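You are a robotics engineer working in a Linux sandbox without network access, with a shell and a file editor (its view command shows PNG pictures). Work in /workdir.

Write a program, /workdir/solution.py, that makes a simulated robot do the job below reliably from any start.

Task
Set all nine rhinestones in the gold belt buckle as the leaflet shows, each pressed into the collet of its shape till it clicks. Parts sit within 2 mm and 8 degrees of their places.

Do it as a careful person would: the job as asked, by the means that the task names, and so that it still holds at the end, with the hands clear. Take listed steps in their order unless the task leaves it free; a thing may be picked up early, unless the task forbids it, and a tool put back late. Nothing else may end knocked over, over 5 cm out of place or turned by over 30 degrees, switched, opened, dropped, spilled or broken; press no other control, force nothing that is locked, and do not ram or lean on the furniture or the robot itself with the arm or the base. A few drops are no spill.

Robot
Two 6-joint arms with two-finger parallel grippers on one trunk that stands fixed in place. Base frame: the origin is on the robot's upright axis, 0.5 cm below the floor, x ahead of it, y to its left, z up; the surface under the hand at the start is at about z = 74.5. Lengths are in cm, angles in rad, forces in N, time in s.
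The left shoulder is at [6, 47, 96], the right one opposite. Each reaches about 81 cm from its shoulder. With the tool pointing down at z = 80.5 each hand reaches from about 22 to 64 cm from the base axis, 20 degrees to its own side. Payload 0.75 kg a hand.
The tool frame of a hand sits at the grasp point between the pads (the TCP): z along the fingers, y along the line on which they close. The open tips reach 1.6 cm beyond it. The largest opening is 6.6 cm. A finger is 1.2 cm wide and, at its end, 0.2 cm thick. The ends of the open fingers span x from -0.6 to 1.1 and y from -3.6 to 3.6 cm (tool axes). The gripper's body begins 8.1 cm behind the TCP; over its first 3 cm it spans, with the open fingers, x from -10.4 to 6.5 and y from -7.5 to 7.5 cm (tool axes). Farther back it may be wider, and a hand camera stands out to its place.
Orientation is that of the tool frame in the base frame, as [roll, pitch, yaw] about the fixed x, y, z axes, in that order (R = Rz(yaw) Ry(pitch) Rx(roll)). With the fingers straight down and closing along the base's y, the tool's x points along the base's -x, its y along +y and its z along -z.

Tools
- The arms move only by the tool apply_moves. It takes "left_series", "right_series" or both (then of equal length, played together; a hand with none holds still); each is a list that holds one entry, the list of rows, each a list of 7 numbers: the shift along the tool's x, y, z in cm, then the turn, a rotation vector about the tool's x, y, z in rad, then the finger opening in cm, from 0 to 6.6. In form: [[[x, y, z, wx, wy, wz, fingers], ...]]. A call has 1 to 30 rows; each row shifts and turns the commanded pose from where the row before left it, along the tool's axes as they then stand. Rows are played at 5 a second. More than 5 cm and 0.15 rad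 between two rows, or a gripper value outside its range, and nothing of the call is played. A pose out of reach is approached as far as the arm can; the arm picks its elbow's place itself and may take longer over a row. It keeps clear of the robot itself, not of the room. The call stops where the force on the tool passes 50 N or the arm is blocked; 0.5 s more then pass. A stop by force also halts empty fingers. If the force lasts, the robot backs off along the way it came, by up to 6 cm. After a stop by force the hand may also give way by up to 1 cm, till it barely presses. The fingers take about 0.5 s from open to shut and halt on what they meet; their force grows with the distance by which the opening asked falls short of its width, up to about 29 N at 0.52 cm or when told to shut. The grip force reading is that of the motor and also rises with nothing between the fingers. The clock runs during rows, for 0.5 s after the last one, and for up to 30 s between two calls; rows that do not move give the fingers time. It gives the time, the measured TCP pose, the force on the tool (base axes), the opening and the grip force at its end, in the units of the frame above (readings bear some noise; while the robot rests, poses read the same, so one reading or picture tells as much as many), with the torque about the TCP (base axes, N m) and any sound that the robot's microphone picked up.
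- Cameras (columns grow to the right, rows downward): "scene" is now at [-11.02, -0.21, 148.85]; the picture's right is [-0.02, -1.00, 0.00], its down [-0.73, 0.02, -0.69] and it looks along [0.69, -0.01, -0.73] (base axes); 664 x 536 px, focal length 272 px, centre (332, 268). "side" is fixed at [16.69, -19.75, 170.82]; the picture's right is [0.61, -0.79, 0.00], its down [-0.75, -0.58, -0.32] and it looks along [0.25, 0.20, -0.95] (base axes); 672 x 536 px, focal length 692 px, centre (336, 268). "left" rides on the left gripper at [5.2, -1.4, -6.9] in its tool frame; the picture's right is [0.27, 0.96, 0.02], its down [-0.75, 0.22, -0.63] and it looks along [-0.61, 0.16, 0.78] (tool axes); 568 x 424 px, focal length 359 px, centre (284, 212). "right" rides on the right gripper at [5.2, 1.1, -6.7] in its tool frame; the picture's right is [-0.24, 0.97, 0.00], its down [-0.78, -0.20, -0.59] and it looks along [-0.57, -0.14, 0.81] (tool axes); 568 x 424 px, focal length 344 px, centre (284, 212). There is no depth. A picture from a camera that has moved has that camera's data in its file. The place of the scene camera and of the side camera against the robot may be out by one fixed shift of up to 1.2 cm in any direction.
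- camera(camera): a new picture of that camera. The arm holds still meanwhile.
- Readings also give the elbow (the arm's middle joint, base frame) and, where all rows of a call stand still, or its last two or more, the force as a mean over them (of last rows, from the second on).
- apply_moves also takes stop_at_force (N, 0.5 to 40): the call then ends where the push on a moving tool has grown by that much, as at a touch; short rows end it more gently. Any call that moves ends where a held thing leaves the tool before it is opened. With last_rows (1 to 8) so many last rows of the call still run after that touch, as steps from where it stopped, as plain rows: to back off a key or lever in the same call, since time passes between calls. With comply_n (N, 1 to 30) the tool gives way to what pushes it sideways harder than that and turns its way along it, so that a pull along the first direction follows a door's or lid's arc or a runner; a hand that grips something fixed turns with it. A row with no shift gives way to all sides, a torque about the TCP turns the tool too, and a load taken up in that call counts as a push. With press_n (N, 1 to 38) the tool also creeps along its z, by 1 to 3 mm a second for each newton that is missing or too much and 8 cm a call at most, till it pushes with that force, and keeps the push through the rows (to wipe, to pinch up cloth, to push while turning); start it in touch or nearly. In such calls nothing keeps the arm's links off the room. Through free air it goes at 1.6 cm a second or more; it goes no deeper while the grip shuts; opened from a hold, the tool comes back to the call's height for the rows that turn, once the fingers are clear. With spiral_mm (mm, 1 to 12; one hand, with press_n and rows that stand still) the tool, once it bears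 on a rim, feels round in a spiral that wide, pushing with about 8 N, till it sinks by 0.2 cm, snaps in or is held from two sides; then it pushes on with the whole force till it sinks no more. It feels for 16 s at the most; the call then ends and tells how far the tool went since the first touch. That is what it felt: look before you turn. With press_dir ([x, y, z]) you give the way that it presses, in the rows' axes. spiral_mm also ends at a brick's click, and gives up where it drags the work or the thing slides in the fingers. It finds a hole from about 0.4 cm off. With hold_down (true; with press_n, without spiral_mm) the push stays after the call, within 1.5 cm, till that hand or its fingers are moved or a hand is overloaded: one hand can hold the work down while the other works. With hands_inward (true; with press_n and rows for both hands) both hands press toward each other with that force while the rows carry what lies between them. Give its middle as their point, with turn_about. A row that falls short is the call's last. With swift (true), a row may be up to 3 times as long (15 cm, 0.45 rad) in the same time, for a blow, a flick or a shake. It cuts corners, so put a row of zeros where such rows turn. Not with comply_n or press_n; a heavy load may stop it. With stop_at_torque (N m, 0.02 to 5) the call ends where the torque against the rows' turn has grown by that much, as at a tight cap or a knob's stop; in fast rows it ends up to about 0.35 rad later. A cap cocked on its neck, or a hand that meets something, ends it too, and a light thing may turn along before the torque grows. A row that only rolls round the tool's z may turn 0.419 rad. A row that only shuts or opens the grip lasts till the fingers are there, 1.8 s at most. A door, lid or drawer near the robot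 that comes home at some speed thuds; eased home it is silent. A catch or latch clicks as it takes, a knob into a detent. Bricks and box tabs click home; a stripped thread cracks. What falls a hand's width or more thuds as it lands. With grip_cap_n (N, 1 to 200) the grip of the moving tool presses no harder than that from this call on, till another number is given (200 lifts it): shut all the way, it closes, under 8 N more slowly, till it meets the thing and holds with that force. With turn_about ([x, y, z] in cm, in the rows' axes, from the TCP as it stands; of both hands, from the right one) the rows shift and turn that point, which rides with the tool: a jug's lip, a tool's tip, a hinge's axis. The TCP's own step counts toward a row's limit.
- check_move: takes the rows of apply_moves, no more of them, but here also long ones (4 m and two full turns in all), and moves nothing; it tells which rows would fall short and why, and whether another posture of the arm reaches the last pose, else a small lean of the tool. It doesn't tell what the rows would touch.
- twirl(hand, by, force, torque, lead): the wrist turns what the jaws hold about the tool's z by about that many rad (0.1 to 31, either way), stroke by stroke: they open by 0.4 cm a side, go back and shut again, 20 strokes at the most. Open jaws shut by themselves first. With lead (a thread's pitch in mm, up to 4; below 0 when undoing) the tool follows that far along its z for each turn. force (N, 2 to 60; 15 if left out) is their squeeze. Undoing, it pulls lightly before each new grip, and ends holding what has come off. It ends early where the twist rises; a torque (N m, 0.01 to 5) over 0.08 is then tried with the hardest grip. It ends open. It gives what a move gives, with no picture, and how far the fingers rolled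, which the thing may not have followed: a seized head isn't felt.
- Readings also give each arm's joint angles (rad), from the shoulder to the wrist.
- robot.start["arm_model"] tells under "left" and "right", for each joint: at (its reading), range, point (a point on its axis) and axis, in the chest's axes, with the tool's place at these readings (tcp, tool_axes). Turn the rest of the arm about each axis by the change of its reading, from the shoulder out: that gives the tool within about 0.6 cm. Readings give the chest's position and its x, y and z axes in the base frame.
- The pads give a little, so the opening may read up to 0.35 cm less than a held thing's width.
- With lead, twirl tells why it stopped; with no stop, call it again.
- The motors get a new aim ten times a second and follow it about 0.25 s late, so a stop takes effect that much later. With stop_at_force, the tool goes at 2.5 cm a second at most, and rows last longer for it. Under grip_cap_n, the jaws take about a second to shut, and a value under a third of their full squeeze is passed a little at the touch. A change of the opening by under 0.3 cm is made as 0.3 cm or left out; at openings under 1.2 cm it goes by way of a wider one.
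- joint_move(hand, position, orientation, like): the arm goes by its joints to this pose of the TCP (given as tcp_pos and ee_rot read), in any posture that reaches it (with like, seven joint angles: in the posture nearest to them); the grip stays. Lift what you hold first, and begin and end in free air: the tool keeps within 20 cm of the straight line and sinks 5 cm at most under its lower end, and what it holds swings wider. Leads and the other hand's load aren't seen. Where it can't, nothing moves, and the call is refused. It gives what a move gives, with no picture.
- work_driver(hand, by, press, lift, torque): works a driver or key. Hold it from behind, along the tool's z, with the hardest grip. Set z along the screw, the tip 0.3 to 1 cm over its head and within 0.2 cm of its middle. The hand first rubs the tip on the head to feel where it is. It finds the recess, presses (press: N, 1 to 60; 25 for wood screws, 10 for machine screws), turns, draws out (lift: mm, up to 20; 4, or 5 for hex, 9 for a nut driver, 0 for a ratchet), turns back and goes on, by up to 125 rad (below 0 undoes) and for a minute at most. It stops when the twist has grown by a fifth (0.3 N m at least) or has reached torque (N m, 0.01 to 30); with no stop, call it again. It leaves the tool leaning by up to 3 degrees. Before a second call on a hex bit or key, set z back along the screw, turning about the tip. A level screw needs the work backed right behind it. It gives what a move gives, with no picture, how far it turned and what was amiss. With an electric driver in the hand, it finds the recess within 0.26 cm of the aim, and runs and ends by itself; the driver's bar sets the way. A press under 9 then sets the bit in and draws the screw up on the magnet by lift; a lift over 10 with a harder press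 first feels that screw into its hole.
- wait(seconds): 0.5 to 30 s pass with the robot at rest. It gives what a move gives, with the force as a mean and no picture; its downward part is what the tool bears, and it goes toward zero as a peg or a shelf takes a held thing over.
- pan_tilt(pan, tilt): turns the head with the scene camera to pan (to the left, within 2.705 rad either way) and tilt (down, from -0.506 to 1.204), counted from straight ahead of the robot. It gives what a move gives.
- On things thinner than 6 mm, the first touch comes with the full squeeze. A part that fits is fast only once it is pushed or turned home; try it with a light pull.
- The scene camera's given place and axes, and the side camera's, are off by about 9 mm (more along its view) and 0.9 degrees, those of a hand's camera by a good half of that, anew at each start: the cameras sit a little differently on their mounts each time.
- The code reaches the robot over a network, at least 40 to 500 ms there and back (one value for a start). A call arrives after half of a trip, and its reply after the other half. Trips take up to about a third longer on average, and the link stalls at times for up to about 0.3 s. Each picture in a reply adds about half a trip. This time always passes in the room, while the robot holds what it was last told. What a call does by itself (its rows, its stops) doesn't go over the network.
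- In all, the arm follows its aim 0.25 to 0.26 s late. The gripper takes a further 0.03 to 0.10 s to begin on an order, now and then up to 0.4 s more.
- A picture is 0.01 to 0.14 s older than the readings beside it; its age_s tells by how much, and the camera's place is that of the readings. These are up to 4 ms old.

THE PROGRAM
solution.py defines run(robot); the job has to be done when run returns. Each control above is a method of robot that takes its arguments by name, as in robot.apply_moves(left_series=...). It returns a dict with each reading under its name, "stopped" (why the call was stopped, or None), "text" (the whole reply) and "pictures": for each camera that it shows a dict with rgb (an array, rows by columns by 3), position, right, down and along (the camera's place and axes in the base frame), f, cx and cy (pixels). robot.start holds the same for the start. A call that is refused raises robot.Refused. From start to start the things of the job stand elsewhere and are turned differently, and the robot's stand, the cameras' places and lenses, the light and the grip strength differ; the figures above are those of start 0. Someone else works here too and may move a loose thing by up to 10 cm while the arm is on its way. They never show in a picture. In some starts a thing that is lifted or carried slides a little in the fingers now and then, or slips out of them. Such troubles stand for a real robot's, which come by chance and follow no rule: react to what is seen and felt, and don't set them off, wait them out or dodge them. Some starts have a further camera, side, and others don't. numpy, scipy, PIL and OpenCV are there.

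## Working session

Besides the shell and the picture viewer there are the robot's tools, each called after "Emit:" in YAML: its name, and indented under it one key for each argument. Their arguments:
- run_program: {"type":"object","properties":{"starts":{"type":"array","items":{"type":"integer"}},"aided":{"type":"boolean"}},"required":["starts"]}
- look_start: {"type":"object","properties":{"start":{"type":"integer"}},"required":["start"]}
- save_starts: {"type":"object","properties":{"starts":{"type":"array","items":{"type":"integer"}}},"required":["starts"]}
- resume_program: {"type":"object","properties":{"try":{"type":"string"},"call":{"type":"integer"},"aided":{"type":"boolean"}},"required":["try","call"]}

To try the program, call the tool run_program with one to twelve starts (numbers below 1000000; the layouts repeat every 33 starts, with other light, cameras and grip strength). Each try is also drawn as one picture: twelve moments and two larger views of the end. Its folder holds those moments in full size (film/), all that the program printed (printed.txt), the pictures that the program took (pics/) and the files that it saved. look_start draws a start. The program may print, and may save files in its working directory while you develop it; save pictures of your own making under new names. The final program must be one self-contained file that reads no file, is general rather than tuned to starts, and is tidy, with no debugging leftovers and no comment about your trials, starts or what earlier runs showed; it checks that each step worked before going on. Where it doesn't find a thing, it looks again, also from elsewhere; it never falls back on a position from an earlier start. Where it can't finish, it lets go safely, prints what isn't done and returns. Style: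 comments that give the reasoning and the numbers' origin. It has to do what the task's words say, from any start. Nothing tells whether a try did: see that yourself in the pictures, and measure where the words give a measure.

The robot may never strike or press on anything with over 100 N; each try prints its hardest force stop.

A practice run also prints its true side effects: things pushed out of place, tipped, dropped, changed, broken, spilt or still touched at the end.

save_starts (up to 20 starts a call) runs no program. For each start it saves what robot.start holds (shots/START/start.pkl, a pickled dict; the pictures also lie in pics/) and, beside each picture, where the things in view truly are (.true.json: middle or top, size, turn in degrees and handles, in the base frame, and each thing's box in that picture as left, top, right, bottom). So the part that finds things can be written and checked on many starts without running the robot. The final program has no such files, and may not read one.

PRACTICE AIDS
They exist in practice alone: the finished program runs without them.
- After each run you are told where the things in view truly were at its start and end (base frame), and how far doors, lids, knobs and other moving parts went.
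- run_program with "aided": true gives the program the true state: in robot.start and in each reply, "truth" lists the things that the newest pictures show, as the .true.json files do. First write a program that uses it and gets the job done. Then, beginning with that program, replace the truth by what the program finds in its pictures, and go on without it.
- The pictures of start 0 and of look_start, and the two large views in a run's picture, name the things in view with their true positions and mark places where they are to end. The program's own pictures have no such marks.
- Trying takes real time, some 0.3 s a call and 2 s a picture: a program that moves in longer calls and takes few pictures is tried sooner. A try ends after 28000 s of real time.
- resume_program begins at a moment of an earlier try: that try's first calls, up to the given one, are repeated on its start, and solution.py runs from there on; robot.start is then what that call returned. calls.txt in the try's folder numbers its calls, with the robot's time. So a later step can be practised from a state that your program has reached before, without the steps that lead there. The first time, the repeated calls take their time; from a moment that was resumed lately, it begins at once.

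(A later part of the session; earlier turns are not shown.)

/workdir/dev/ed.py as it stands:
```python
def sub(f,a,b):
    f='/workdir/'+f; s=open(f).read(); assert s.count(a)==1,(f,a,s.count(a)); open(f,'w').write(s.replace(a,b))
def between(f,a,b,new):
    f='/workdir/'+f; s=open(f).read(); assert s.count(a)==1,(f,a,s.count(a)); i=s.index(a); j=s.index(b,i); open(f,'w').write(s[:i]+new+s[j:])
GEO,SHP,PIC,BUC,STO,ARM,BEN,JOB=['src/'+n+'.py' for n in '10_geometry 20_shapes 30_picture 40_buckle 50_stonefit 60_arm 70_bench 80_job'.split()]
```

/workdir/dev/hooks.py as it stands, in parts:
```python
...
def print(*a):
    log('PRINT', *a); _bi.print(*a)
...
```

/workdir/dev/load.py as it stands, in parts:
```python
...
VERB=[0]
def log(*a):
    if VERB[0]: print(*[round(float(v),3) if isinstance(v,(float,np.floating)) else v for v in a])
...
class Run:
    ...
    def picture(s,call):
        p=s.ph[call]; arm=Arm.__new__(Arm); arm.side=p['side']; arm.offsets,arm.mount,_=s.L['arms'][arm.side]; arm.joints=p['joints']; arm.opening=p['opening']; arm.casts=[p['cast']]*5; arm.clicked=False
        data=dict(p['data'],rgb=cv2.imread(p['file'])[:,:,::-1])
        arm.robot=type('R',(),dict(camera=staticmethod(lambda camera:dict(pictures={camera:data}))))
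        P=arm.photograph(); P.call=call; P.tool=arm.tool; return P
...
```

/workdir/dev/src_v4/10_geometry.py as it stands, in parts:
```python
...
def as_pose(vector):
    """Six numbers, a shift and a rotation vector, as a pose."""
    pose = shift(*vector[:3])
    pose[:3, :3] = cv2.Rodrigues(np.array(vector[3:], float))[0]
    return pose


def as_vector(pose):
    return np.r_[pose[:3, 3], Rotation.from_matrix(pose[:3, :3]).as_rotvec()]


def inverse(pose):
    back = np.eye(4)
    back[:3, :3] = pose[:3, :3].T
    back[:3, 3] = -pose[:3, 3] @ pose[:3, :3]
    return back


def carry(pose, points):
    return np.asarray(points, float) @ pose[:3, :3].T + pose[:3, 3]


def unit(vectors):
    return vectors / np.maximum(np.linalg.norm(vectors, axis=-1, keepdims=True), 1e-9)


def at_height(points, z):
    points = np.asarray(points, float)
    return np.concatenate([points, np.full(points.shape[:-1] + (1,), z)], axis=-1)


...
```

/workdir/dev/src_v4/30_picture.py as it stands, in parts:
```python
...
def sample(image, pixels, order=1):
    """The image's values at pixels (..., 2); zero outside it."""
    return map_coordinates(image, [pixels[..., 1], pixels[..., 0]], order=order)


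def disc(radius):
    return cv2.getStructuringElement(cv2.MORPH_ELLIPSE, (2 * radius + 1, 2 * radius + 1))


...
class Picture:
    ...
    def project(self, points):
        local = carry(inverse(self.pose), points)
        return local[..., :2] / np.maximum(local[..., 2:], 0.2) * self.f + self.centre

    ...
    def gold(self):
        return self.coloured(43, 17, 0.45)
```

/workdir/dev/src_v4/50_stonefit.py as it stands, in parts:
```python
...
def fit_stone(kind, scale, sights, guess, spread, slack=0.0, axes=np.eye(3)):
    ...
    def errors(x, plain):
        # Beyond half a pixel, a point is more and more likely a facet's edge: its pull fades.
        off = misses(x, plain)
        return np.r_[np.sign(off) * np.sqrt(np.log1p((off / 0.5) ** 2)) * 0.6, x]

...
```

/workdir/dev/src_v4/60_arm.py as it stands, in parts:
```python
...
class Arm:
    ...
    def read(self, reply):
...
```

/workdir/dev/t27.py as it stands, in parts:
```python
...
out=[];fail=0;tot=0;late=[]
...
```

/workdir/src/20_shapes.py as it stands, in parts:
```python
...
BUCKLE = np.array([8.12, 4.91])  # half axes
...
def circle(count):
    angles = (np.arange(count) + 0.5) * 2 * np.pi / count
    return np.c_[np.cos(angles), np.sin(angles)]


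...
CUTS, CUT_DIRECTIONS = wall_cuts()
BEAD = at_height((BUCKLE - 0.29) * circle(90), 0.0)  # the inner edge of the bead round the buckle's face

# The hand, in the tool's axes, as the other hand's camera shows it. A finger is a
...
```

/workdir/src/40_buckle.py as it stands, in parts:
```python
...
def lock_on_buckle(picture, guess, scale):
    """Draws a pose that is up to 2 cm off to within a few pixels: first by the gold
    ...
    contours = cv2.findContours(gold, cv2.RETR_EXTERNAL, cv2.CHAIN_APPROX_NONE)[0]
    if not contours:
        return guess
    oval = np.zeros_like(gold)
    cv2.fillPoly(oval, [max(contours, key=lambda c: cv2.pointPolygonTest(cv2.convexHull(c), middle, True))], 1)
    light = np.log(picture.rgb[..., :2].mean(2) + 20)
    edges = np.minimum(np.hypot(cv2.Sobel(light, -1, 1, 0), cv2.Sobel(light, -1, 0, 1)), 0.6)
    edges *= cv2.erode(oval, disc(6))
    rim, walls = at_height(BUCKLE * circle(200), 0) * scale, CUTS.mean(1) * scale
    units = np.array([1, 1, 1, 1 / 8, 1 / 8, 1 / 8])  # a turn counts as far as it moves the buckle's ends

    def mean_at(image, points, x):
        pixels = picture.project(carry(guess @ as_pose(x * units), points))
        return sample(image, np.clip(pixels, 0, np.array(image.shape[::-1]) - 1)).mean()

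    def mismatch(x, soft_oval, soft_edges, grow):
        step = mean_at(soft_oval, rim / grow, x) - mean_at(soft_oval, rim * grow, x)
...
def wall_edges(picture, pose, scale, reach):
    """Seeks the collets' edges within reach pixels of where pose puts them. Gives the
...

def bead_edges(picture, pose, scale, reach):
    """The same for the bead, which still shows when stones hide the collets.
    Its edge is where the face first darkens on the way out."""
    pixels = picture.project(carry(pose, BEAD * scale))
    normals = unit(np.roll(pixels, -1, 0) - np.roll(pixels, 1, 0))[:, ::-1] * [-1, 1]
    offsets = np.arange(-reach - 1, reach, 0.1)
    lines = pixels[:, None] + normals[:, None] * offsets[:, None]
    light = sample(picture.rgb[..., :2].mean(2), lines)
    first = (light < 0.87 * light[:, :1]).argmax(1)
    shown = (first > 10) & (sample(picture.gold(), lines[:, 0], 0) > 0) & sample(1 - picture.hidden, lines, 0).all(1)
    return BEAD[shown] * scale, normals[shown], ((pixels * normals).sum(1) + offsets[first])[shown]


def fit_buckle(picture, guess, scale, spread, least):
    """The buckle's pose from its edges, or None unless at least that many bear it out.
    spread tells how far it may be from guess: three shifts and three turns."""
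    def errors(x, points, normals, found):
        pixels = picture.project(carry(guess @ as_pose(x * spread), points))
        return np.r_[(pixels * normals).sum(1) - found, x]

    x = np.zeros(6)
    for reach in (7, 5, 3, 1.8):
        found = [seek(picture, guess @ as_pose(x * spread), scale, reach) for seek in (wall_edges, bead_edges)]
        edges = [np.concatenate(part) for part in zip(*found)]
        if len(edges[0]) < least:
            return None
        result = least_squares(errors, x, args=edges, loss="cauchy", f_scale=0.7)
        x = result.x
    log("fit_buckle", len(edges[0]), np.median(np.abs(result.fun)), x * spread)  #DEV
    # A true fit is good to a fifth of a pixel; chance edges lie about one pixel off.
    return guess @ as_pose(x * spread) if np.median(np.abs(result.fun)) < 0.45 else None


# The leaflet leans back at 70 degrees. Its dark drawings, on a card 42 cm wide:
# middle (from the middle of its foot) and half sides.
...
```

View /workdir/dev/m.png

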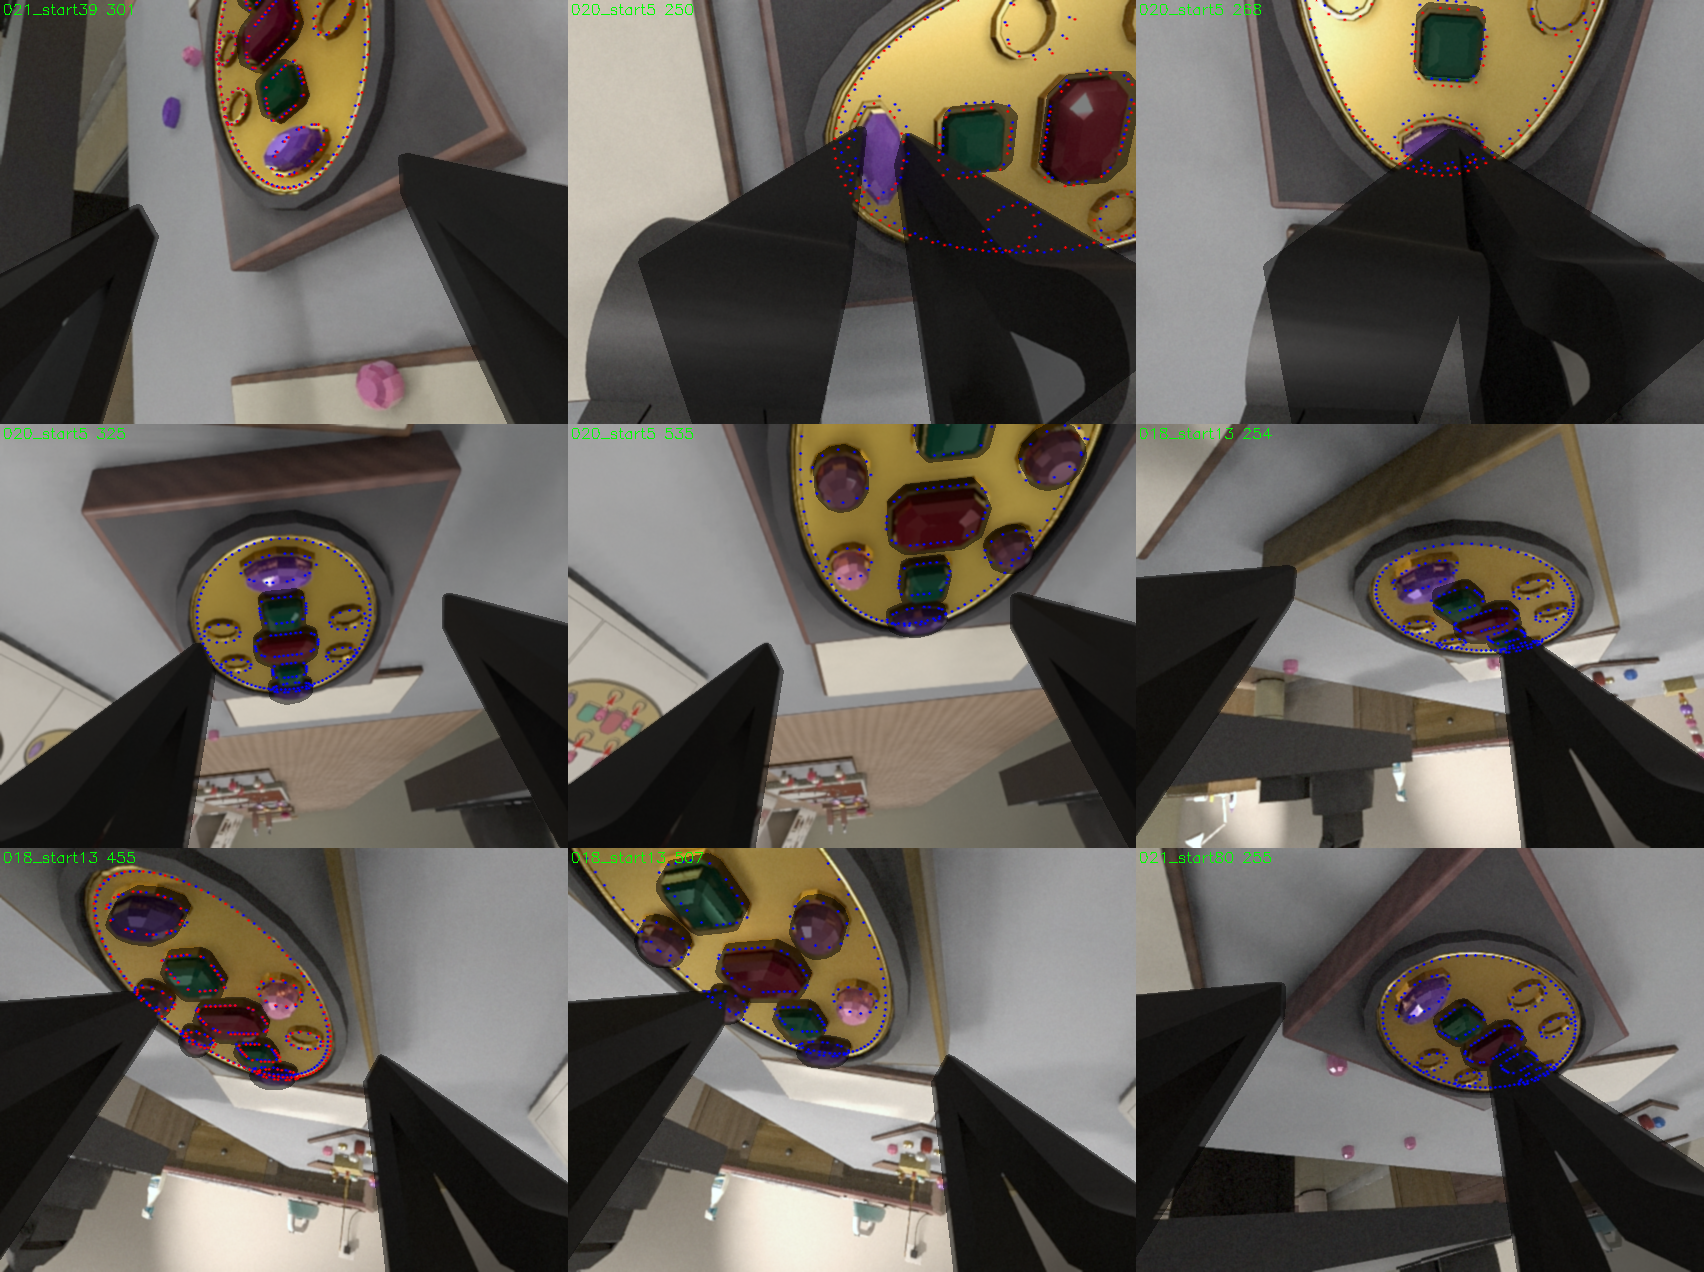

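```bash
cd /workdir && python3 - <<'E'
exec(open('dev/ed.py').read())
sub(SHP,'''BEAD = at_height((BUCKLE - 0.29) * circle(90), 0.0)  # the inner edge of the bead round the buckle's face
''','''BEAD, RIM = (at_height((BUCKLE - inward) * circle(120), 0.0) for inward in (0.29, 0))  # the edges of the buckle's bead
''')
sub(BUC,'''    rim, walls = at_height(BUCKLE * circle(200), 0) * scale, CUTS.mean(1) * scale''','''    rim, walls = RIM * scale, CUTS.mean(1) * scale''')
between(BUC,'def bead_edges','# The leaflet leans','''def bead_edges(picture, pose, scale, reach):
    """The same for the bead, which still shows when stones hide the collets. Its inner edge
    is where the face first darkens on the way out: a thin line, seen if the bead is 6 pixels wide."""
    pixels, outer = picture.project(carry(pose, [BEAD * scale, RIM * scale]))
    normals = unit(np.roll(pixels, -1, 0) - np.roll(pixels, 1, 0))[:, ::-1] * [-1, 1]
    offsets = np.arange(-reach - 1, reach, 0.1)
    lines = pixels[:, None] + normals[:, None] * offsets[:, None]
    light = sample(picture.rgb[..., :2].mean(2), lines)
    first = (light < 0.87 * light[:, :1]).argmax(1)
    shown = ((first > 10) & (((outer - pixels) * normals).sum(1) > 6)
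             & (sample(picture.gold(), lines[:, 0], 0) > 0) & sample(1 - picture.hidden, lines, 0).all(1))
    return BEAD[shown] * scale, normals[shown], ((pixels * normals).sum(1) + offsets[first])[shown]


def fit_buckle(picture, guess, scale, spread, least):
    """The buckle's pose from its edges, or None unless at least that many bear it out.
    spread tells how far it may be from guess: three shifts and three turns."""
    def misses(x, points, normals, found):
        return (picture.project(carry(guess @ as_pose(x * spread), points)) * normals).sum(1) - found

    x = np.zeros(6)
    for reach in (7, 5, 3, 1.8):
        parts = [seek(picture, guess @ as_pose(x * spread), scale, reach) for seek in (wall_edges, bead_edges)]
        edges = [np.concatenate(part) for part in zip(*parts)]
        if len(edges[0]) < least:
            return None
        x = least_squares(lambda x, *edges: np.r_[tamed(misses(x, *edges), 0.7), x], x, args=edges).x
    log("fit_buckle", len(edges[0]), np.median(np.abs(misses(x, *edges))), x * spread)  #DEV
    # A true fit is good to a fifth of a pixel; chance edges lie about one pixel off.
    return guess @ as_pose(x * spread) if np.median(np.abs(misses(x, *edges))) < 0.45 else None


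''')
sub(PIC,'''def disc(radius):''','''def tamed(misses, usual):
    """Misses for a least-squares fit in which the pull of one beyond the usual size fades."""
    return usual * np.sign(misses) * np.sqrt(np.log1p((misses / usual) ** 2))


def disc(radius):''')
sub(STO,'''        # Beyond half a pixel, a point is more and more likely a facet's edge: its pull fades.
        off = misses(x, plain)
        return np.r_[np.sign(off) * np.sqrt(np.log1p((off / 0.5) ** 2)) * 0.6, x]''','''        # Beyond half a pixel, a point is more and more likely a facet's edge.
        return np.r_[1.2 * tamed(misses(x, plain), 0.5), x]''')
E
rm -f dev/m.png; python3 dev/t28.py 021_start39 020_start5 018_start13 021_start42 021_start80 020_start12 021_start17 & python3 dev/t27.py 021_start43 021_start46 021_start49 021_start69 021_start73 020_start41 020_start36 020_start1 020_start2; wait
```

```text
021_start39 559 True [ 0.075  0.202  0.019 -0.     0.001 -0.005]
020_start5 215 True [-0.17  -0.024 -0.028 -0.     0.     0.014]
020_start5 250 True [-0.185 -0.061 -0.031 -0.001  0.002  0.014]
020_start5 268 True [-0.183 -0.088 -0.014  0.    -0.     0.004]
018_start13 254 False [-0.063  0.025  0.026  0.001  0.     0.003]
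195 0 104 79
[[0.008 0.006 0.011 0.002 0.002 0.003 0.007 0.   ]
 [0.04  0.035 0.026 0.008 0.013 0.009 0.018 0.001]
 [0.237 0.173 0.039 0.022 0.063 0.026 0.031 0.006]]
[[0.019 0.028 0.017 0.003 0.002 0.001 0.001 0.001]
 [0.075 0.105 0.036 0.013 0.006 0.004 0.006 0.002]
 [0.183 0.202 0.064 0.019 0.031 0.039 0.013 0.011]]
251 4 119 112
[[0.013 0.006 0.015 0.002 0.002 0.003 0.006 0.   ]
 [0.036 0.017 0.028 0.008 0.011 0.008 0.015 0.001]
 [0.158 0.147 0.04  0.027 0.051 0.023 0.026 0.003]]
[[0.03  0.029 0.013 0.005 0.002 0.001 0.001 0.001]
 [0.085 0.102 0.035 0.018 0.01  0.004 0.007 0.002]
 [0.179 0.19  0.062 0.033 0.056 0.126 0.018 0.01 ]]
```

```bash
cd /workdir && cat > dev/t29.py <<'E'
exec(open('dev/load.py').read())
import re
W,B=wall_edges,bead_edges
none=lambda *a:(np.zeros((0,3)),np.zeros((0,2)),np.zeros(0))
rng=np.random.default_rng(0)
for name in sys.argv[1:]:
    R=Run(name); L=open(R.dir+'/log.txt').read()
    res={0:[],1:[]}
    for c in re.findall(r'\[(\d+)\] calibrated',L):
        P=R.picture(int(c)); g=lock_on_buckle(P,R.buckle@as_pose(rng.normal(0,1,6)*[.3,.3,.3,.02,.02,.02]),R.scale)
        for k,bead_edges in enumerate((none,B)):
            p=fit_buckle(P,g,R.scale,[1]*3+[.1]*3,40)
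            if p is not None: res[k].append(as_vector(inverse(R.buckle)@p))
    print(name,*[(len(v),np.std(v,axis=0)*[1,1,1,10,10,10],np.mean(v,axis=0)[2].round(3)) for v in res.values()])
    for c in re.findall(r'\[(\d+)\] inspect',L):
        P=R.picture(int(c)); g=lock_on_buckle(P,R.buckle,R.scale); p=fit_buckle(P,g,R.scale,[1]*3+[.1]*3,40)
        print('   inspect',c,p if p is None else as_vector(inverse(R.buckle)@p))
E
python3 dev/t29.py 021_start39 020_start5 018_start13 021_start42 > /tmp/a.txt & python3 dev/t29.py 021_start80 020_start12 021_start17 021_start43; wait; cat /tmp/a.txt
```

```text
021_start80 (20, array([0.014, 0.009, 0.02 , 0.023, 0.019, 0.011]), np.float64(-0.0)) (20, array([0.015, 0.009, 0.022, 0.025, 0.017, 0.012]), np.float64(-0.005))
   inspect 126 [-0.007  0.08  -0.043  0.001  0.003  0.014]
   inspect 207 [0.002 0.078 0.011 0.004 0.001 0.009]
   inspect 324 [-0.039  0.069  0.005  0.     0.001  0.022]
   inspect 517 [-0.027 -0.018  0.05  -0.014  0.002  0.003]
020_start12 (20, array([0.013, 0.014, 0.023, 0.02 , 0.018, 0.01 ]), np.float64(0.0)) (20, array([0.012, 0.014, 0.022, 0.017, 0.017, 0.01 ]), np.float64(-0.006))
   inspect 128 [ 0.034 -0.005 -0.003  0.001 -0.002 -0.005]
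   inspect 199 [ 0.009 -0.019  0.004  0.002 -0.004 -0.   ]
   inspect 287 [-0.026 -0.028 -0.008  0.    -0.004 -0.006]
   inspect 438 [ 0.012 -0.006 -0.017 -0.002 -0.    -0.   ]
021_start17 (20, array([0.017, 0.012, 0.02 , 0.04 , 0.019, 0.015]), np.float64(-0.001)) (20, array([0.018, 0.015, 0.02 , 0.039, 0.019, 0.015]), np.float64(-0.009))
   inspect 135 [ 0.113  0.039 -0.023 -0.002 -0.004  0.007]
   inspect 227 [ 0.016 -0.062 -0.012  0.001 -0.004 -0.   ]
   inspect 337 [ 0.025 -0.048 -0.005 -0.    -0.005  0.006]
   inspect 536 [ 0.08  -0.029 -0.022 -0.003  0.002  0.018]
021_start43 (20, array([0.015, 0.015, 0.021, 0.045, 0.025, 0.017]), np.float64(-0.0)) (20, array([0.015, 0.014, 0.022, 0.043, 0.024, 0.017]), np.float64(-0.009))
   inspect 152 [ 0.155 -0.009 -0.049  0.012 -0.001  0.014]
   inspect 258 [ 0.073 -0.001  0.029  0.009 -0.003  0.01 ]
   inspect 365 [ 0.097  0.117  0.032 -0.002 -0.005  0.009]
   inspect 560 [ 0.092  0.024  0.026  0.006 -0.008  0.022]
021_start39 (20, array([0.016, 0.017, 0.017, 0.023, 0.028, 0.014]), np.float64(0.0)) (20, array([0.012, 0.042, 0.055, 0.028, 0.053, 0.026]), np.float64(0.007))
   inspect 138 [ 0.06   0.063  0.022  0.002 -0.002 -0.003]
   inspect 245 [-0.018 -0.015 -0.001  0.003 -0.004 -0.009]
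   inspect 370 [-0.046  0.03   0.005  0.005  0.001 -0.011]
   inspect 648 [ 0.037  0.101 -0.008  0.005  0.002 -0.006]
020_start5 (20, array([0.013, 0.015, 0.012, 0.019, 0.012, 0.013]), np.float64(-0.0)) (20, array([0.014, 0.017, 0.01 , 0.015, 0.012, 0.01 ]), np.float64(-0.002))
   inspect 135 [-0.09  -0.028 -0.033 -0.004 -0.001  0.011]
   inspect 232 [-0.13  -0.019  0.019  0.002 -0.     0.012]
   inspect 344 [-0.143 -0.021  0.021 -0.002 -0.     0.011]
   inspect 556 None
018_start13 (19, array([0.014, 0.016, 0.017, 0.02 , 0.023, 0.011]), np.float64(0.004)) (19, array([0.014, 0.015, 0.017, 0.019, 0.022, 0.011]), np.float64(-0.002))
021_start42 (20, array([0.023, 0.018, 0.014, 0.023, 0.026, 0.024]), np.float64(0.001)) (20, array([0.023, 0.019, 0.015, 0.026, 0.029, 0.025]), np.float64(-0.002))
   inspect 138 [ 0.007  0.069  0.034  0.005 -0.     0.008]
   inspect 237 [ 0.059  0.055  0.011  0.002 -0.001  0.009]
   inspect 364 [-0.011  0.029  0.005  0.004  0.     0.005]
   inspect 586 [-0.035 -0.018  0.     0.011  0.001  0.006]
```

```bash
cd /workdir && cat > dev/t30.py <<'E'
exec(open('dev/load.py').read())
import re
W,B=wall_edges,bead_edges
none=lambda *a:(np.zeros((0,3)),np.zeros((0,2)),np.zeros(0))
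rng=np.random.default_rng(0); bad=[0,0]; no=[0,0]; tot=0
for name in sys.argv[1:]:
    R=Run(name); L=open(R.dir+'/log.txt').read()
    for c in re.findall(r'\[(\d+)\] calibrated',L):
        P=R.picture(int(c)); g=lock_on_buckle(P,R.buckle@as_pose(rng.normal(0,1,6)*[.3,.3,.3,.02,.02,.02]),R.scale); tot+=1
        for k,bead_edges in enumerate((none,B)):
            p=fit_buckle(P,g,R.scale,[1]*3+[.1]*3,40)
            if p is None: no[k]+=1
            elif np.abs(as_vector(inverse(R.buckle)@p)*[1,1,1,5,5,5]).max()>0.12:
                bad[k]+=1; print(name,c,k,as_vector(inverse(R.buckle)@g),as_vector(inverse(R.buckle)@p),len(W(P,p,R.scale,1.8)[0]),len(B(P,p,R.scale,1.8)[0]),len(W(P,R.buckle,R.scale,1.8)[0])); VERB[0]=1; fit_buckle(P,g,R.scale,[1]*3+[.1]*3,40); VERB[0]=0
print(tot,bad,no)
E
python3 dev/t30.py 021_start39 020_start5 018_start13 021_start42 021_start46 021_start49 021_start69 020_start1 020_start2 020_start11 > /tmp/a.txt & python3 dev/t30.py 021_start80 020_start12 021_start17 021_start43 021_start73 020_start18 020_start19 020_start36 020_start41 018_start3; wait; cat /tmp/a.txt
```

```text
021_start43 10 0 [ 0.134  0.093 -0.085 -0.024  0.009  0.009] [0.14  0.075 0.018 0.    0.001 0.013] 225 16 134
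fit_buckle 227 0.155 [ 0.004 -0.021  0.102  0.025 -0.008  0.004]
021_start43 10 1 [ 0.134  0.093 -0.085 -0.024  0.009  0.009] [ 0.139  0.074  0.019 -0.     0.002  0.013] 225 16 134
fit_buckle 243 0.152 [ 0.004 -0.021  0.103  0.024 -0.007  0.004]
021_start43 13 0 [ 0.12   0.051 -0.2    0.003 -0.016  0.021] [0.138 0.045 0.009 0.003 0.001 0.016] 156 43 65
fit_buckle 156 0.256 [ 0.022 -0.006  0.209 -0.001  0.017 -0.006]
021_start43 13 1 [ 0.12   0.051 -0.2    0.003 -0.016  0.021] [ 0.151  0.047 -0.013  0.    -0.001  0.015] 157 43 65
fit_buckle 200 0.265 [ 0.034 -0.003  0.187 -0.003  0.015 -0.007]
021_start43 17 0 [ 0.13   0.051 -0.049  0.011  0.004  0.014] [0.14  0.052 0.024 0.    0.004 0.013] 163 19 54
fit_buckle 163 0.14 [ 0.009  0.002  0.073 -0.011  0.    -0.   ]
021_start43 17 1 [ 0.13   0.051 -0.049  0.011  0.004  0.014] [ 0.154  0.063 -0.004 -0.     0.002  0.012] 163 19 54
fit_buckle 183 0.137 [ 0.024  0.012  0.045 -0.011 -0.002 -0.001]
021_start43 19 0 [ 0.106  0.077 -0.134 -0.013 -0.     0.032] [ 0.157  0.056 -0.037  0.001 -0.001  0.013] 165 40 123
fit_buckle 165 0.296 [ 0.05  -0.023  0.097  0.013 -0.001 -0.019]
021_start43 19 1 [ 0.106  0.077 -0.134 -0.013 -0.     0.032] [ 0.162  0.052 -0.045 -0.001 -0.002  0.012] 166 40 123
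fit_buckle 204 0.236 [ 0.055 -0.028  0.089  0.011 -0.001 -0.02 ]
021_start43 21 0 [ 0.088  0.037 -0.019 -0.001  0.031  0.014] [ 0.125  0.059 -0.002 -0.001  0.001  0.015] 203 49 160
fit_buckle 201 0.181 [ 0.037  0.021  0.018 -0.    -0.031  0.001]
021_start43 21 1 [ 0.088  0.037 -0.019 -0.001  0.031  0.014] [ 0.144  0.064 -0.02  -0.001 -0.001  0.015] 201 49 160
fit_buckle 250 0.201 [ 0.056  0.026  0.001 -0.    -0.032  0.   ]
021_start43 24 0 [ 0.182  0.029  0.054 -0.013 -0.003  0.011] [ 0.156  0.065  0.025 -0.005  0.001  0.015] 227 34 116
fit_buckle 227 0.181 [-0.025  0.037 -0.029  0.009  0.004  0.004]
021_start43 24 1 [ 0.182  0.029  0.054 -0.013 -0.003  0.011] [ 0.149  0.074  0.009 -0.004  0.002  0.015] 227 34 116
fit_buckle 261 0.178 [-0.032  0.046 -0.045  0.009  0.005  0.004]
021_start43 26 0 [ 0.157  0.028 -0.104 -0.006  0.001  0.016] [ 0.149  0.052 -0.017 -0.005  0.     0.015] 174 45 101
fit_buckle 174 0.114 [-0.007  0.024  0.087  0.    -0.001 -0.001]
021_start43 26 1 [ 0.157  0.028 -0.104 -0.006  0.001  0.016] [ 0.147  0.06  -0.027 -0.006  0.001  0.015] 172 45 101
fit_buckle 219 0.109 [-0.009  0.032  0.078 -0.    -0.    -0.001]
021_start43 29 0 [ 0.117  0.02   0.036 -0.014  0.004  0.009] [ 0.135  0.045  0.014 -0.003  0.003  0.014] 208 52 83
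fit_buckle 208 0.214 [ 0.018  0.025 -0.022  0.01  -0.001  0.005]
021_start43 29 1 [ 0.117  0.02   0.036 -0.014  0.004  0.009] [ 0.133  0.047  0.013 -0.004  0.003  0.015] 208 52 83
fit_buckle 260 0.198 [ 0.016  0.028 -0.022  0.009 -0.001  0.006]
021_start43 32 0 [ 0.126  0.077 -0.047  0.002 -0.     0.012] [ 0.15   0.083 -0.001  0.    -0.     0.015] 176 48 83
fit_buckle 169 0.163 [ 0.024  0.006  0.045 -0.001  0.     0.004]
021_start43 32 1 [ 0.126  0.077 -0.047  0.002 -0.     0.012] [ 0.159  0.088 -0.016  0.001 -0.002  0.015] 171 48 83
fit_buckle 217 0.161 [ 0.033  0.01   0.031 -0.001 -0.002  0.004]
021_start43 34 0 [ 0.14   0.062 -0.213  0.009  0.031  0.015] [ 0.136  0.066 -0.029 -0.001  0.001  0.014] 164 41 86
fit_buckle 164 0.178 [-0.01   0.006  0.183 -0.01  -0.03  -0.001]
021_start43 34 1 [ 0.14   0.062 -0.213  0.009  0.031  0.015] [ 0.136  0.072 -0.036 -0.001  0.002  0.014] 162 41 86
fit_buckle 203 0.17 [-0.009  0.012  0.176 -0.011 -0.029 -0.001]
021_start43 38 0 [ 0.16   0.007 -0.069  0.004 -0.007  0.014] [ 0.124  0.046 -0.006  0.008 -0.007  0.01 ] 194 43 115
fit_buckle 192 0.151 [-0.034  0.04   0.063  0.005  0.001 -0.003]
021_start43 38 1 [ 0.16   0.007 -0.069  0.004 -0.007  0.014] [ 0.125  0.048 -0.008  0.007 -0.006  0.011] 195 43 115
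fit_buckle 238 0.141 [-0.034  0.043  0.062  0.004  0.001 -0.003]
021_start43 40 0 [ 0.143  0.073  0.07   0.019 -0.001  0.012] [ 0.123  0.064  0.013  0.007 -0.002  0.009] 222 33 115
fit_buckle 222 0.165 [-0.02  -0.01  -0.057 -0.012 -0.002 -0.003]
021_start43 40 1 [ 0.143  0.073  0.07   0.019 -0.001  0.012] [ 0.124  0.068  0.018  0.008 -0.002  0.009] 222 34 115
fit_buckle 256 0.168 [-0.019 -0.005 -0.052 -0.012 -0.002 -0.003]
021_start43 42 0 [ 0.144  0.009 -0.114  0.018  0.004  0.016] [ 0.139  0.047 -0.036  0.004  0.     0.014] 127 33 66
fit_buckle 127 0.122 [-0.004  0.04   0.077 -0.014 -0.003 -0.002]
021_start43 42 1 [ 0.144  0.009 -0.114  0.018  0.004  0.016] [ 0.141  0.056 -0.046  0.002  0.001  0.014] 126 33 66
fit_buckle 159 0.105 [-0.002  0.049  0.067 -0.016 -0.003 -0.002]
021_start43 46 0 [ 0.169  0.101  0.009 -0.012  0.007  0.01 ] [ 0.14   0.072  0.037  0.003 -0.001  0.013] 213 53 95
fit_buckle 213 0.155 [-0.029 -0.029  0.027  0.014 -0.008  0.002]
021_start43 46 1 [ 0.169  0.101  0.009 -0.012  0.007  0.01 ] [0.129 0.07  0.019 0.002 0.001 0.013] 213 53 95
fit_buckle 264 0.158 [-0.04  -0.031  0.009  0.014 -0.006  0.003]
021_start43 48 0 [ 0.154  0.039 -0.115 -0.005  0.009  0.01 ] [ 0.133  0.032 -0.001  0.007 -0.001  0.013] 244 31 177
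fit_buckle 244 0.147 [-0.023 -0.008  0.114  0.012 -0.011  0.003]
021_start43 48 1 [ 0.154  0.039 -0.115 -0.005  0.009  0.01 ] [ 0.141  0.04  -0.011  0.006 -0.002  0.012] 244 30 177
fit_buckle 274 0.135 [-0.014  0.001  0.103  0.011 -0.012  0.002]
021_start43 53 0 [ 0.132 -0.    -0.098  0.024 -0.011  0.012] [ 0.135  0.037 -0.015  0.014 -0.001  0.015] 176 35 97
fit_buckle 176 0.11 [ 0.004  0.039  0.082 -0.01   0.01   0.002]
021_start43 53 1 [ 0.132 -0.    -0.098  0.024 -0.011  0.012] [ 0.133  0.043 -0.02   0.013 -0.002  0.014] 176 35 97
fit_buckle 211 0.118 [ 0.002  0.045  0.076 -0.011  0.009  0.002]
021_start43 55 0 [ 0.209  0.082 -0.039 -0.002  0.002  0.008] [ 0.172  0.065 -0.017  0.006 -0.002  0.01 ] 175 51 40
fit_buckle 175 0.145 [-0.037 -0.017  0.022  0.007 -0.004  0.003]
021_start43 55 1 [ 0.209  0.082 -0.039 -0.002  0.002  0.008] [ 0.165  0.066 -0.031  0.004 -0.001  0.011] 171 51 40
fit_buckle 222 0.169 [-0.044 -0.016  0.008  0.005 -0.003  0.004]
021_start43 58 0 [ 0.169  0.095 -0.116 -0.028  0.005  0.012] [ 0.165  0.08  -0.023  0.002 -0.003  0.012] 208 17 119
fit_buckle 207 0.153 [-0.005 -0.018  0.093  0.029 -0.009  0.001]
021_start43 58 1 [ 0.169  0.095 -0.116 -0.028  0.005  0.012] [ 0.166  0.084 -0.025  0.001 -0.003  0.012] 208 17 119
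fit_buckle 226 0.157 [-0.004 -0.014  0.091  0.029 -0.008  0.001]
021_start43 60 0 [ 0.144  0.092 -0.075  0.     0.011  0.011] [ 0.139  0.085  0.014  0.004 -0.005  0.011] 223 34 86
fit_buckle 223 0.129 [-0.006 -0.007  0.089  0.003 -0.016  0.   ]
021_start43 60 1 [ 0.144  0.092 -0.075  0.     0.011  0.011] [ 0.139  0.085  0.014  0.003 -0.005  0.011] 223 34 86
fit_buckle 257 0.115 [-0.007 -0.007  0.089  0.003 -0.016  0.   ]
021_start73 13 0 [ 0.073 -0.087 -0.124  0.015  0.024  0.024] [ 0.08  -0.062 -0.02   0.002  0.     0.025] 153 57 80
fit_buckle 151 0.175 [ 0.004  0.026  0.103 -0.013 -0.023  0.002]
021_start73 13 1 [ 0.073 -0.087 -0.124  0.015  0.024  0.024] [ 0.078 -0.056 -0.029  0.003  0.001  0.025] 151 57 80
fit_buckle 208 0.159 [ 0.003  0.031  0.094 -0.013 -0.023  0.002]
021_start73 17 0 [ 0.085 -0.028 -0.037 -0.019  0.01   0.023] [ 0.07  -0.051  0.018  0.001 -0.004  0.025] 170 22 125
fit_buckle 170 0.133 [-0.016 -0.023  0.055  0.02  -0.014  0.002]
021_start73 17 1 [ 0.085 -0.028 -0.037 -0.019  0.01   0.023] [ 0.064 -0.057  0.004  0.001 -0.003  0.025] 170 22 125
fit_buckle 192 0.139 [-0.022 -0.029  0.041  0.02  -0.012  0.002]
021_start73 20 0 [ 0.08  -0.115  0.004 -0.031  0.003  0.021] [ 0.089 -0.112  0.006  0.002 -0.002  0.024] 234 35 120
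fit_buckle 233 0.164 [ 0.009  0.003  0.001  0.033 -0.006  0.003]
021_start73 22 0 [ 0.114 -0.066 -0.033  0.003  0.012  0.027] [ 0.098 -0.058  0.015 -0.001 -0.002  0.026] 181 55 99
fit_buckle 181 0.123 [-0.016  0.009  0.049 -0.005 -0.014 -0.001]
021_start73 22 1 [ 0.114 -0.066 -0.033  0.003  0.012  0.027] [ 0.08  -0.051 -0.021 -0.001  0.001  0.026] 181 55 99
fit_buckle 236 0.135 [-0.033  0.016  0.012 -0.005 -0.011 -0.001]
021_start73 25 0 [ 0.125 -0.034  0.097  0.007 -0.022  0.029] [ 0.07  -0.076 -0.004  0.002 -0.004  0.024] 234 30 159
fit_buckle 234 0.184 [-0.059 -0.041 -0.099 -0.005  0.018 -0.004]
021_start73 25 1 [ 0.125 -0.034  0.097  0.007 -0.022  0.029] [ 0.077 -0.073  0.004  0.003 -0.004  0.025] 234 31 159
fit_buckle 262 0.188 [-0.052 -0.038 -0.092 -0.004  0.017 -0.004]
021_start73 27 0 [ 0.083 -0.106  0.003 -0.012 -0.024  0.022] [ 0.044 -0.094  0.008  0.    -0.004  0.026] 225 54 185
fit_buckle 224 0.145 [-0.039  0.012  0.006  0.012  0.02   0.004]
021_start73 27 1 [ 0.083 -0.106  0.003 -0.012 -0.024  0.022] [ 0.041 -0.09   0.004 -0.001 -0.003  0.026] 224 54 185
fit_buckle 278 0.17 [-0.041  0.017  0.002  0.011  0.021  0.004]
021_start73 29 0 [ 0.097 -0.109  0.015 -0.     0.001  0.025] [ 0.079 -0.117  0.013  0.003 -0.003  0.025] 180 61 105
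fit_buckle 180 0.202 [-0.018 -0.008 -0.001  0.003 -0.004  0.   ]
021_start73 29 1 [ 0.097 -0.109  0.015 -0.     0.001  0.025] [ 0.069 -0.119 -0.006  0.002 -0.002  0.026] 180 61 105
fit_buckle 241 0.2 [-0.028 -0.01  -0.021  0.003 -0.003  0.001]
021_start73 31 0 [ 0.079 -0.085 -0.118  0.017 -0.007  0.022] [ 0.083 -0.079 -0.005 -0.    -0.001  0.027] 176 38 112
fit_buckle 176 0.119 [ 0.005  0.007  0.112 -0.017  0.007  0.006]
021_start73 31 1 [ 0.079 -0.085 -0.118  0.017 -0.007  0.022] [ 0.082 -0.072 -0.014 -0.    -0.001  0.027] 176 38 112
fit_buckle 214 0.121 [ 0.004  0.015  0.104 -0.017  0.006  0.005]
021_start73 33 1 [ 0.094 -0.071 -0.011 -0.031 -0.008  0.023] [ 0.082 -0.061 -0.02  -0.003 -0.002  0.024] 218 52 135
fit_buckle 269 0.216 [-0.011  0.01  -0.008  0.029  0.005  0.001]
021_start73 37 0 [ 0.044 -0.1   -0.086  0.006 -0.001  0.026] [ 0.078 -0.065  0.012  0.005  0.002  0.027] 183 11 153
fit_buckle 183 0.209 [ 0.035  0.034  0.098 -0.001  0.003  0.001]
021_start73 37 1 [ 0.044 -0.1   -0.086  0.006 -0.001  0.026] [ 0.073 -0.07   0.022  0.005  0.002  0.027] 183 11 153
fit_buckle 195 0.204 [ 0.03   0.03   0.108 -0.001  0.003  0.001]
021_start73 39 0 [ 0.103 -0.033 -0.02   0.04   0.012  0.025] [ 0.083 -0.084 -0.004  0.002  0.001  0.028] 218 37 144
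fit_buckle 217 0.158 [-0.021 -0.05   0.017 -0.039 -0.011  0.003]
021_start73 39 1 [ 0.103 -0.033 -0.02   0.04   0.012  0.025] [ 0.082 -0.086 -0.004  0.003  0.001  0.028] 218 35 144
fit_buckle 253 0.178 [-0.022 -0.052  0.017 -0.038 -0.01   0.002]
021_start73 42 0 [ 0.14  -0.078 -0.061 -0.002 -0.025  0.027] [ 0.098 -0.072 -0.002  0.001  0.002  0.027] 222 37 144
fit_buckle 224 0.15 [-0.04   0.007  0.06   0.004  0.027  0.   ]
021_start73 42 1 [ 0.14  -0.078 -0.061 -0.002 -0.025  0.027] [ 0.079 -0.067 -0.018  0.001  0.003  0.028] 222 37 144
fit_buckle 260 0.15 [-0.06   0.012  0.045  0.003  0.028  0.   ]
021_start73 45 0 [ 0.077 -0.06  -0.063 -0.028 -0.015  0.036] [ 0.092 -0.097  0.008  0.003 -0.001  0.028] 169 42 82
fit_buckle 168 0.157 [ 0.015 -0.039  0.069  0.031  0.013 -0.008]
021_start73 45 1 [ 0.077 -0.06  -0.063 -0.028 -0.015  0.036] [ 0.091 -0.096  0.007  0.003 -0.001  0.028] 168 42 82
fit_buckle 211 0.144 [ 0.014 -0.039  0.069  0.031  0.013 -0.008]
021_start73 49 0 [ 0.061 -0.101 -0.156  0.033  0.012  0.027] [ 0.063 -0.085 -0.     0.006  0.002  0.026] 164 26 103
fit_buckle 164 0.132 [ 0.001  0.022  0.155 -0.027 -0.009 -0.002]
021_start73 49 1 [ 0.061 -0.101 -0.156  0.033  0.012  0.027] [ 0.062 -0.08  -0.006  0.005  0.002  0.026] 164 26 103
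fit_buckle 190 0.131 [ 0.     0.027  0.149 -0.028 -0.009 -0.001]
021_start73 51 0 [ 0.086 -0.128 -0.077  0.025  0.009  0.024] [ 0.08  -0.094 -0.026  0.005  0.002  0.025] 199 51 117
fit_buckle 199 0.131 [-0.006  0.035  0.051 -0.02  -0.007  0.001]
021_start73 51 1 [ 0.086 -0.128 -0.077  0.025  0.009  0.024] [ 0.079 -0.085 -0.034  0.005  0.003  0.026] 199 51 117
fit_buckle 250 0.154 [-0.006  0.044  0.042 -0.02  -0.006  0.002]
021_start73 54 0 [ 0.028 -0.029 -0.028  0.01   0.022  0.034] [ 0.082 -0.08  -0.007  0.002  0.002  0.027] 174 19 130
fit_buckle 177 0.202 [ 0.051 -0.053  0.023 -0.008 -0.019 -0.007]
021_start73 54 1 [ 0.028 -0.029 -0.028  0.01   0.022  0.034] [ 0.08  -0.08  -0.006  0.003  0.003  0.028] 176 19 130
fit_buckle 196 0.208 [ 0.049 -0.053  0.024 -0.008 -0.019 -0.006]
021_start73 57 0 [ 0.107 -0.036 -0.015 -0.027  0.014  0.029] [ 0.106 -0.069  0.04   0.002  0.     0.028] 174 27 75
fit_buckle 176 0.155 [-0.003 -0.034  0.054  0.029 -0.014 -0.002]
021_start73 57 1 [ 0.107 -0.036 -0.015 -0.027  0.014  0.029] [ 0.106 -0.071  0.038  0.003  0.     0.028] 174 27 75
fit_buckle 201 0.165 [-0.003 -0.036  0.052  0.03  -0.014 -0.002]
021_start73 59 0 [ 0.081 -0.064 -0.097 -0.027 -0.004  0.032] [ 0.07  -0.073  0.004  0.002  0.005  0.028] 220 12 178
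fit_buckle 219 0.118 [-0.012 -0.012  0.101  0.029  0.008 -0.004]
021_start73 59 1 [ 0.081 -0.064 -0.097 -0.027 -0.004  0.032] [ 0.068 -0.071  0.002  0.002  0.005  0.028] 220 12 178
fit_buckle 231 0.128 [-0.013 -0.01   0.099  0.029  0.008 -0.004]
021_start73 61 0 [ 0.144 -0.079 -0.07  -0.005  0.008  0.028] [ 0.085 -0.081 -0.022 -0.     0.001  0.026] 155 33 83
fit_buckle 155 0.165 [-0.06  -0.001  0.047  0.004 -0.007 -0.001]
021_start73 61 1 [ 0.144 -0.079 -0.07  -0.005  0.008  0.028] [ 0.08  -0.08  -0.032 -0.001  0.002  0.026] 153 33 83
fit_buckle 188 0.124 [-0.065  0.001  0.038  0.004 -0.006 -0.001]
020_start41 47 1 [ 0.087 -0.016 -0.064 -0.025  0.018 -0.011] [ 0.141  0.074  0.201 -0.001 -0.018 -0.   ] 156 33 148
fit_buckle 187 0.317 [ 0.049  0.084  0.268  0.024 -0.035  0.011]
200 [37, 38] [0, 0]
021_start39 48 1 [-0.02   0.147 -0.061 -0.049  0.01  -0.002] [ 0.026  0.246  0.238 -0.007 -0.021  0.009] 142 31 119
fit_buckle 176 0.299 [ 0.043  0.084  0.304  0.042 -0.031  0.01 ]
020_start11 55 1 [ 0.146  0.026 -0.033 -0.027  0.004 -0.008] [ 0.222  0.099  0.291 -0.004 -0.025  0.001] 143 31 114
fit_buckle 169 0.301 [ 0.074  0.065  0.326  0.023 -0.03   0.008]
200 [0, 2] [1, 1]
```

```bash
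cd /workdir && python3 - <<'E'
exec(open('dev/ed.py').read())
sub(BUC,'''        parts = [seek(picture, guess @ as_pose(x * spread), scale, reach) for seek in (wall_edges, bead_edges)]
        edges = [np.concatenate(part) for part in zip(*parts)]
''','''        pose = guess @ as_pose(x * spread)
        edges = wall_edges(picture, pose, scale, reach)
        if len(edges[0]) < 80:  # else the walls alone are surer: a wide search may take one for the bead
            edges = [np.concatenate(both) for both in zip(edges, bead_edges(picture, pose, scale, reach))]
''')
E
python3 dev/t27.py 021_start39 020_start5 018_start13 021_start42 021_start80 020_start12 021_start17 > /tmp/a.txt & python3 dev/t27.py 021_start43 021_start46 021_start49 021_start69 021_start73 020_start41 020_start36 020_start1 020_start2; wait; cat /tmp/a.txt; awk -F'[][]' '($2>=265 && $2<=420)' runs/020_start41/log.txt | grep -vE "settle|fit_buckle|lying|calibrated|relay |press (5|8|11|14|17|20|23|26|29|32|34|36) " | cut -c1-160
```

```text
251 4 119 112
[[0.013 0.006 0.015 0.002 0.001 0.001 0.002 0.   ]
 [0.036 0.017 0.028 0.008 0.01  0.007 0.015 0.001]
 [0.158 0.147 0.04  0.027 0.054 0.023 0.027 0.003]]
[[0.03  0.029 0.013 0.005 0.002 0.001 0.001 0.001]
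 [0.085 0.102 0.035 0.018 0.01  0.004 0.007 0.002]
 [0.179 0.19  0.062 0.033 0.056 0.126 0.018 0.01 ]]
195 0 104 79
[[0.008 0.006 0.011 0.002 0.001 0.002 0.003 0.   ]
 [0.04  0.035 0.026 0.008 0.012 0.009 0.018 0.001]
 [0.237 0.173 0.039 0.022 0.051 0.026 0.031 0.006]]
[[0.019 0.028 0.017 0.003 0.002 0.001 0.001 0.001]
 [0.075 0.105 0.036 0.013 0.006 0.004 0.006 0.002]
 [0.183 0.202 0.064 0.019 0.031 0.039 0.013 0.011]]
[265]   touch [-0.011  0.139  0.232] 2.49
[268]   touch [ 0.055 -0.043  0.211] 3.13
[268] landed [ 0.055 -0.043  0.211] [-5.65 -8.05  3.13]
[269]   TRUE [ 0.06 -0.05  0.42] yaw 0.6 tilt 1 [77.5, 78.8]
[271] == advance square green [48.194 -1.085 78.131] t 654.0
[275]   refit [-0.006 -0.006  0.022 -0.005  0.002 -0.001]
[275] seated square green [48.17 -0.87 78.27] tilt 0.0 misfit 1.268 | err [-0.03 -0.27  0.27] 6.5 true tilt 90
[275] in collet -0.17 0.043 0.292 0.126 1.268
[275] pressing right 0.188 14.324
[280]   refit [ 0.009 -0.016  0.001 -0.     0.001  0.   ]
[287]   touch [0.066 0.138 0.426] 10.61
[291]   touch [ 0.058 -0.034  0.409] 9.96
[303]   TRUE [0.08 0.35 0.22] yaw 0.7 tilt 90 [77.2, 78.9]
[303] PRINT Setback: the square green stone didn't click
[303] == advance square green [48.165 -0.867 78.212] t 714.1
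[307]   refit [-0.01   0.046  0.    -0.001  0.01  -0.002]
[307] seated square green [48.12 -1.01 78.12] tilt 0.0 misfit 1.752 | err [-0.08 -0.31  0.12] -0.9 true tilt 90
[307] in collet -0.03 -0.051 0.139 -0.001 1.752
[307] measure square green [48.18 -0.69 77.99] tilt 88.4 misfit 0.466 | err [-0.02  0.01 -0.01] 16.0 true tilt 90
[314] before square green [48.14 -0.67 77.98] tilt 88.4 misfit 0.591 | err [-0.06  0.03 -0.02] 16.6 true tilt 90
[316] gripped 1.61 1.803 1.131 [ 0.018 -0.046 -0.042] [-2.98  2.07  2.  ] [-0.618  0.894  1.358 -1.469  0.627 -1.275]
[321]   touch [-0.216 -0.125  0.021] 2.25
[323] == advance square green [37.515 -7.622 75.294] t 766.5
[329] measure square green [37.48 -7.76 75.13] tilt 0.0 misfit 0.263 | err [-0.12 -0.06 -0.07] -0.2 true tilt 0
[329] direct 0.378 right (-3.519, 0) lean 18.0
[334] before square green [37.4  -7.7  75.12] tilt 0.0 misfit 0.355 | err [-0.2   0.   -0.08] -0.2 true tilt 0
[336] gripped 1.6 1.684 0.939 [-0.017  0.066 -0.003] [-1.94 -3.77  2.96] [ 1.014  0.693  1.603 -0.417  0.685 -1.981]
[341] held square green [48.15 -1.04 79.09] tilt 0.5 misfit 0.307 | err [-0.05 -0.04 -0.01] -0.5 true tilt 0
[341]   moved in hand [-0.04  -0.019  0.009 -0.001  0.003 -0.01 ]
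[341]   refit [ 0.021 -0.045  0.023  0.     0.005 -0.006]
[345]   touch [ 0.003 -0.069  0.118] 1.59
[345] landed [ 0.003 -0.069  0.118] [-4.97 -6.79  1.59]
[346]   TRUE [ 0.05 -0.04  0.42] yaw 0.1 tilt 1 [77.6, 78.8]
[348] == advance square green [48.154 -1.126 78.037] t 824.0
[352]   refit [-0.014 -0.024  0.019 -0.002  0.001 -0.001]
[352] seated square green [48.22 -1.22 78.16] tilt 0.0 misfit 1.052 | err [ 0.02 -0.02  0.16] 0.6 true tilt 16
[352] in collet 0.183 0.074 0.182 -0.039 1.052
[352] pressing right 0.188 14.324
[356]   refit [-0.025  0.004  0.014  0.     0.001  0.003]
[363]   touch [0.09  0.057 0.13 ] 2.32
[374]   press 35 [ 5.4   6.39 37.46] [0.092 0.076 0.052]
[375]   press 38 [ 9.51  9.1  43.6 ] [0.102 0.086 0.042]
[378]   TRUE [-0.03 -0.08  0.12] yaw 0.1 tilt 0 [77.3, 78.5]
[378] PRINT Setback: the square green stone didn't click
[378] == advance square green [48.221 -1.223 78.101] t 877.0
[382]   refit [ 0.153 -0.064  0.022 -0.003  0.009  0.006]
[382] seated square green [48.12 -1.21 77.92] tilt 0.0 misfit 0.76 | err [ 0.02 -0.11  0.02] 0.1 true tilt 0
[382] in collet 0.035 0.064 -0.061 -0.003 0.76
[382] pressing right 0.26 14.324
[387]   refit [-0.012 -0.022  0.024 -0.     0.002 -0.   ]
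[393]   touch [-0.013  0.075  0.107] 0.78
[396] TEXT heard: snap
[397] CLICK square green (-3.519, 0)
[399]   TRUE [0.07 0.07 0.02] yaw -0.3 tilt 0 [77.2, 78.4]
[401] inspect [ 0.029  0.029  0.016 -0.002 -0.001 -0.   ]
[401]   shows oblong red (0, 0) 0 20
[401]   shows square green (3.519, 0) 0 1
[401]   shows square green (-3.519, 0) 0 17
[401] == advance pointed purple [35.069 -2.958 75.395] t 921.7
[406] measure pointed purple [34.69 -2.61 75.26] tilt 0.0 misfit 0.221 | err [-0.11  0.09  0.06] -0.6 true tilt 0
[406] direct 0.234 right (6.5625, 0) lean 0.0
[409] before pointed purple [34.71 -2.65 75.26] tilt 0.0 misfit 0.385 | err [-0.09  0.05  0.06] 0.1 true tilt 0
[411] gripped 1.2 1.278 0.939 [ 0.052 -0.134  0.058] [-2.9  -4.59  1.12] [ 1.002  0.86   1.212 -0.024  1.055  0.76 ]
[416] held pointed purple [ 48.88 -11.16  78.9 ] tilt 0.3 misfit 0.643 | err [-0.12 -0.06  0.  ] 1.4 true tilt 1
[416]   moved in hand [ 0.013  0.056  0.002  0.    -0.002  0.003]
[416]   refit [ 0.007 -0.03  -0.002 -0.001  0.002  0.002]
```

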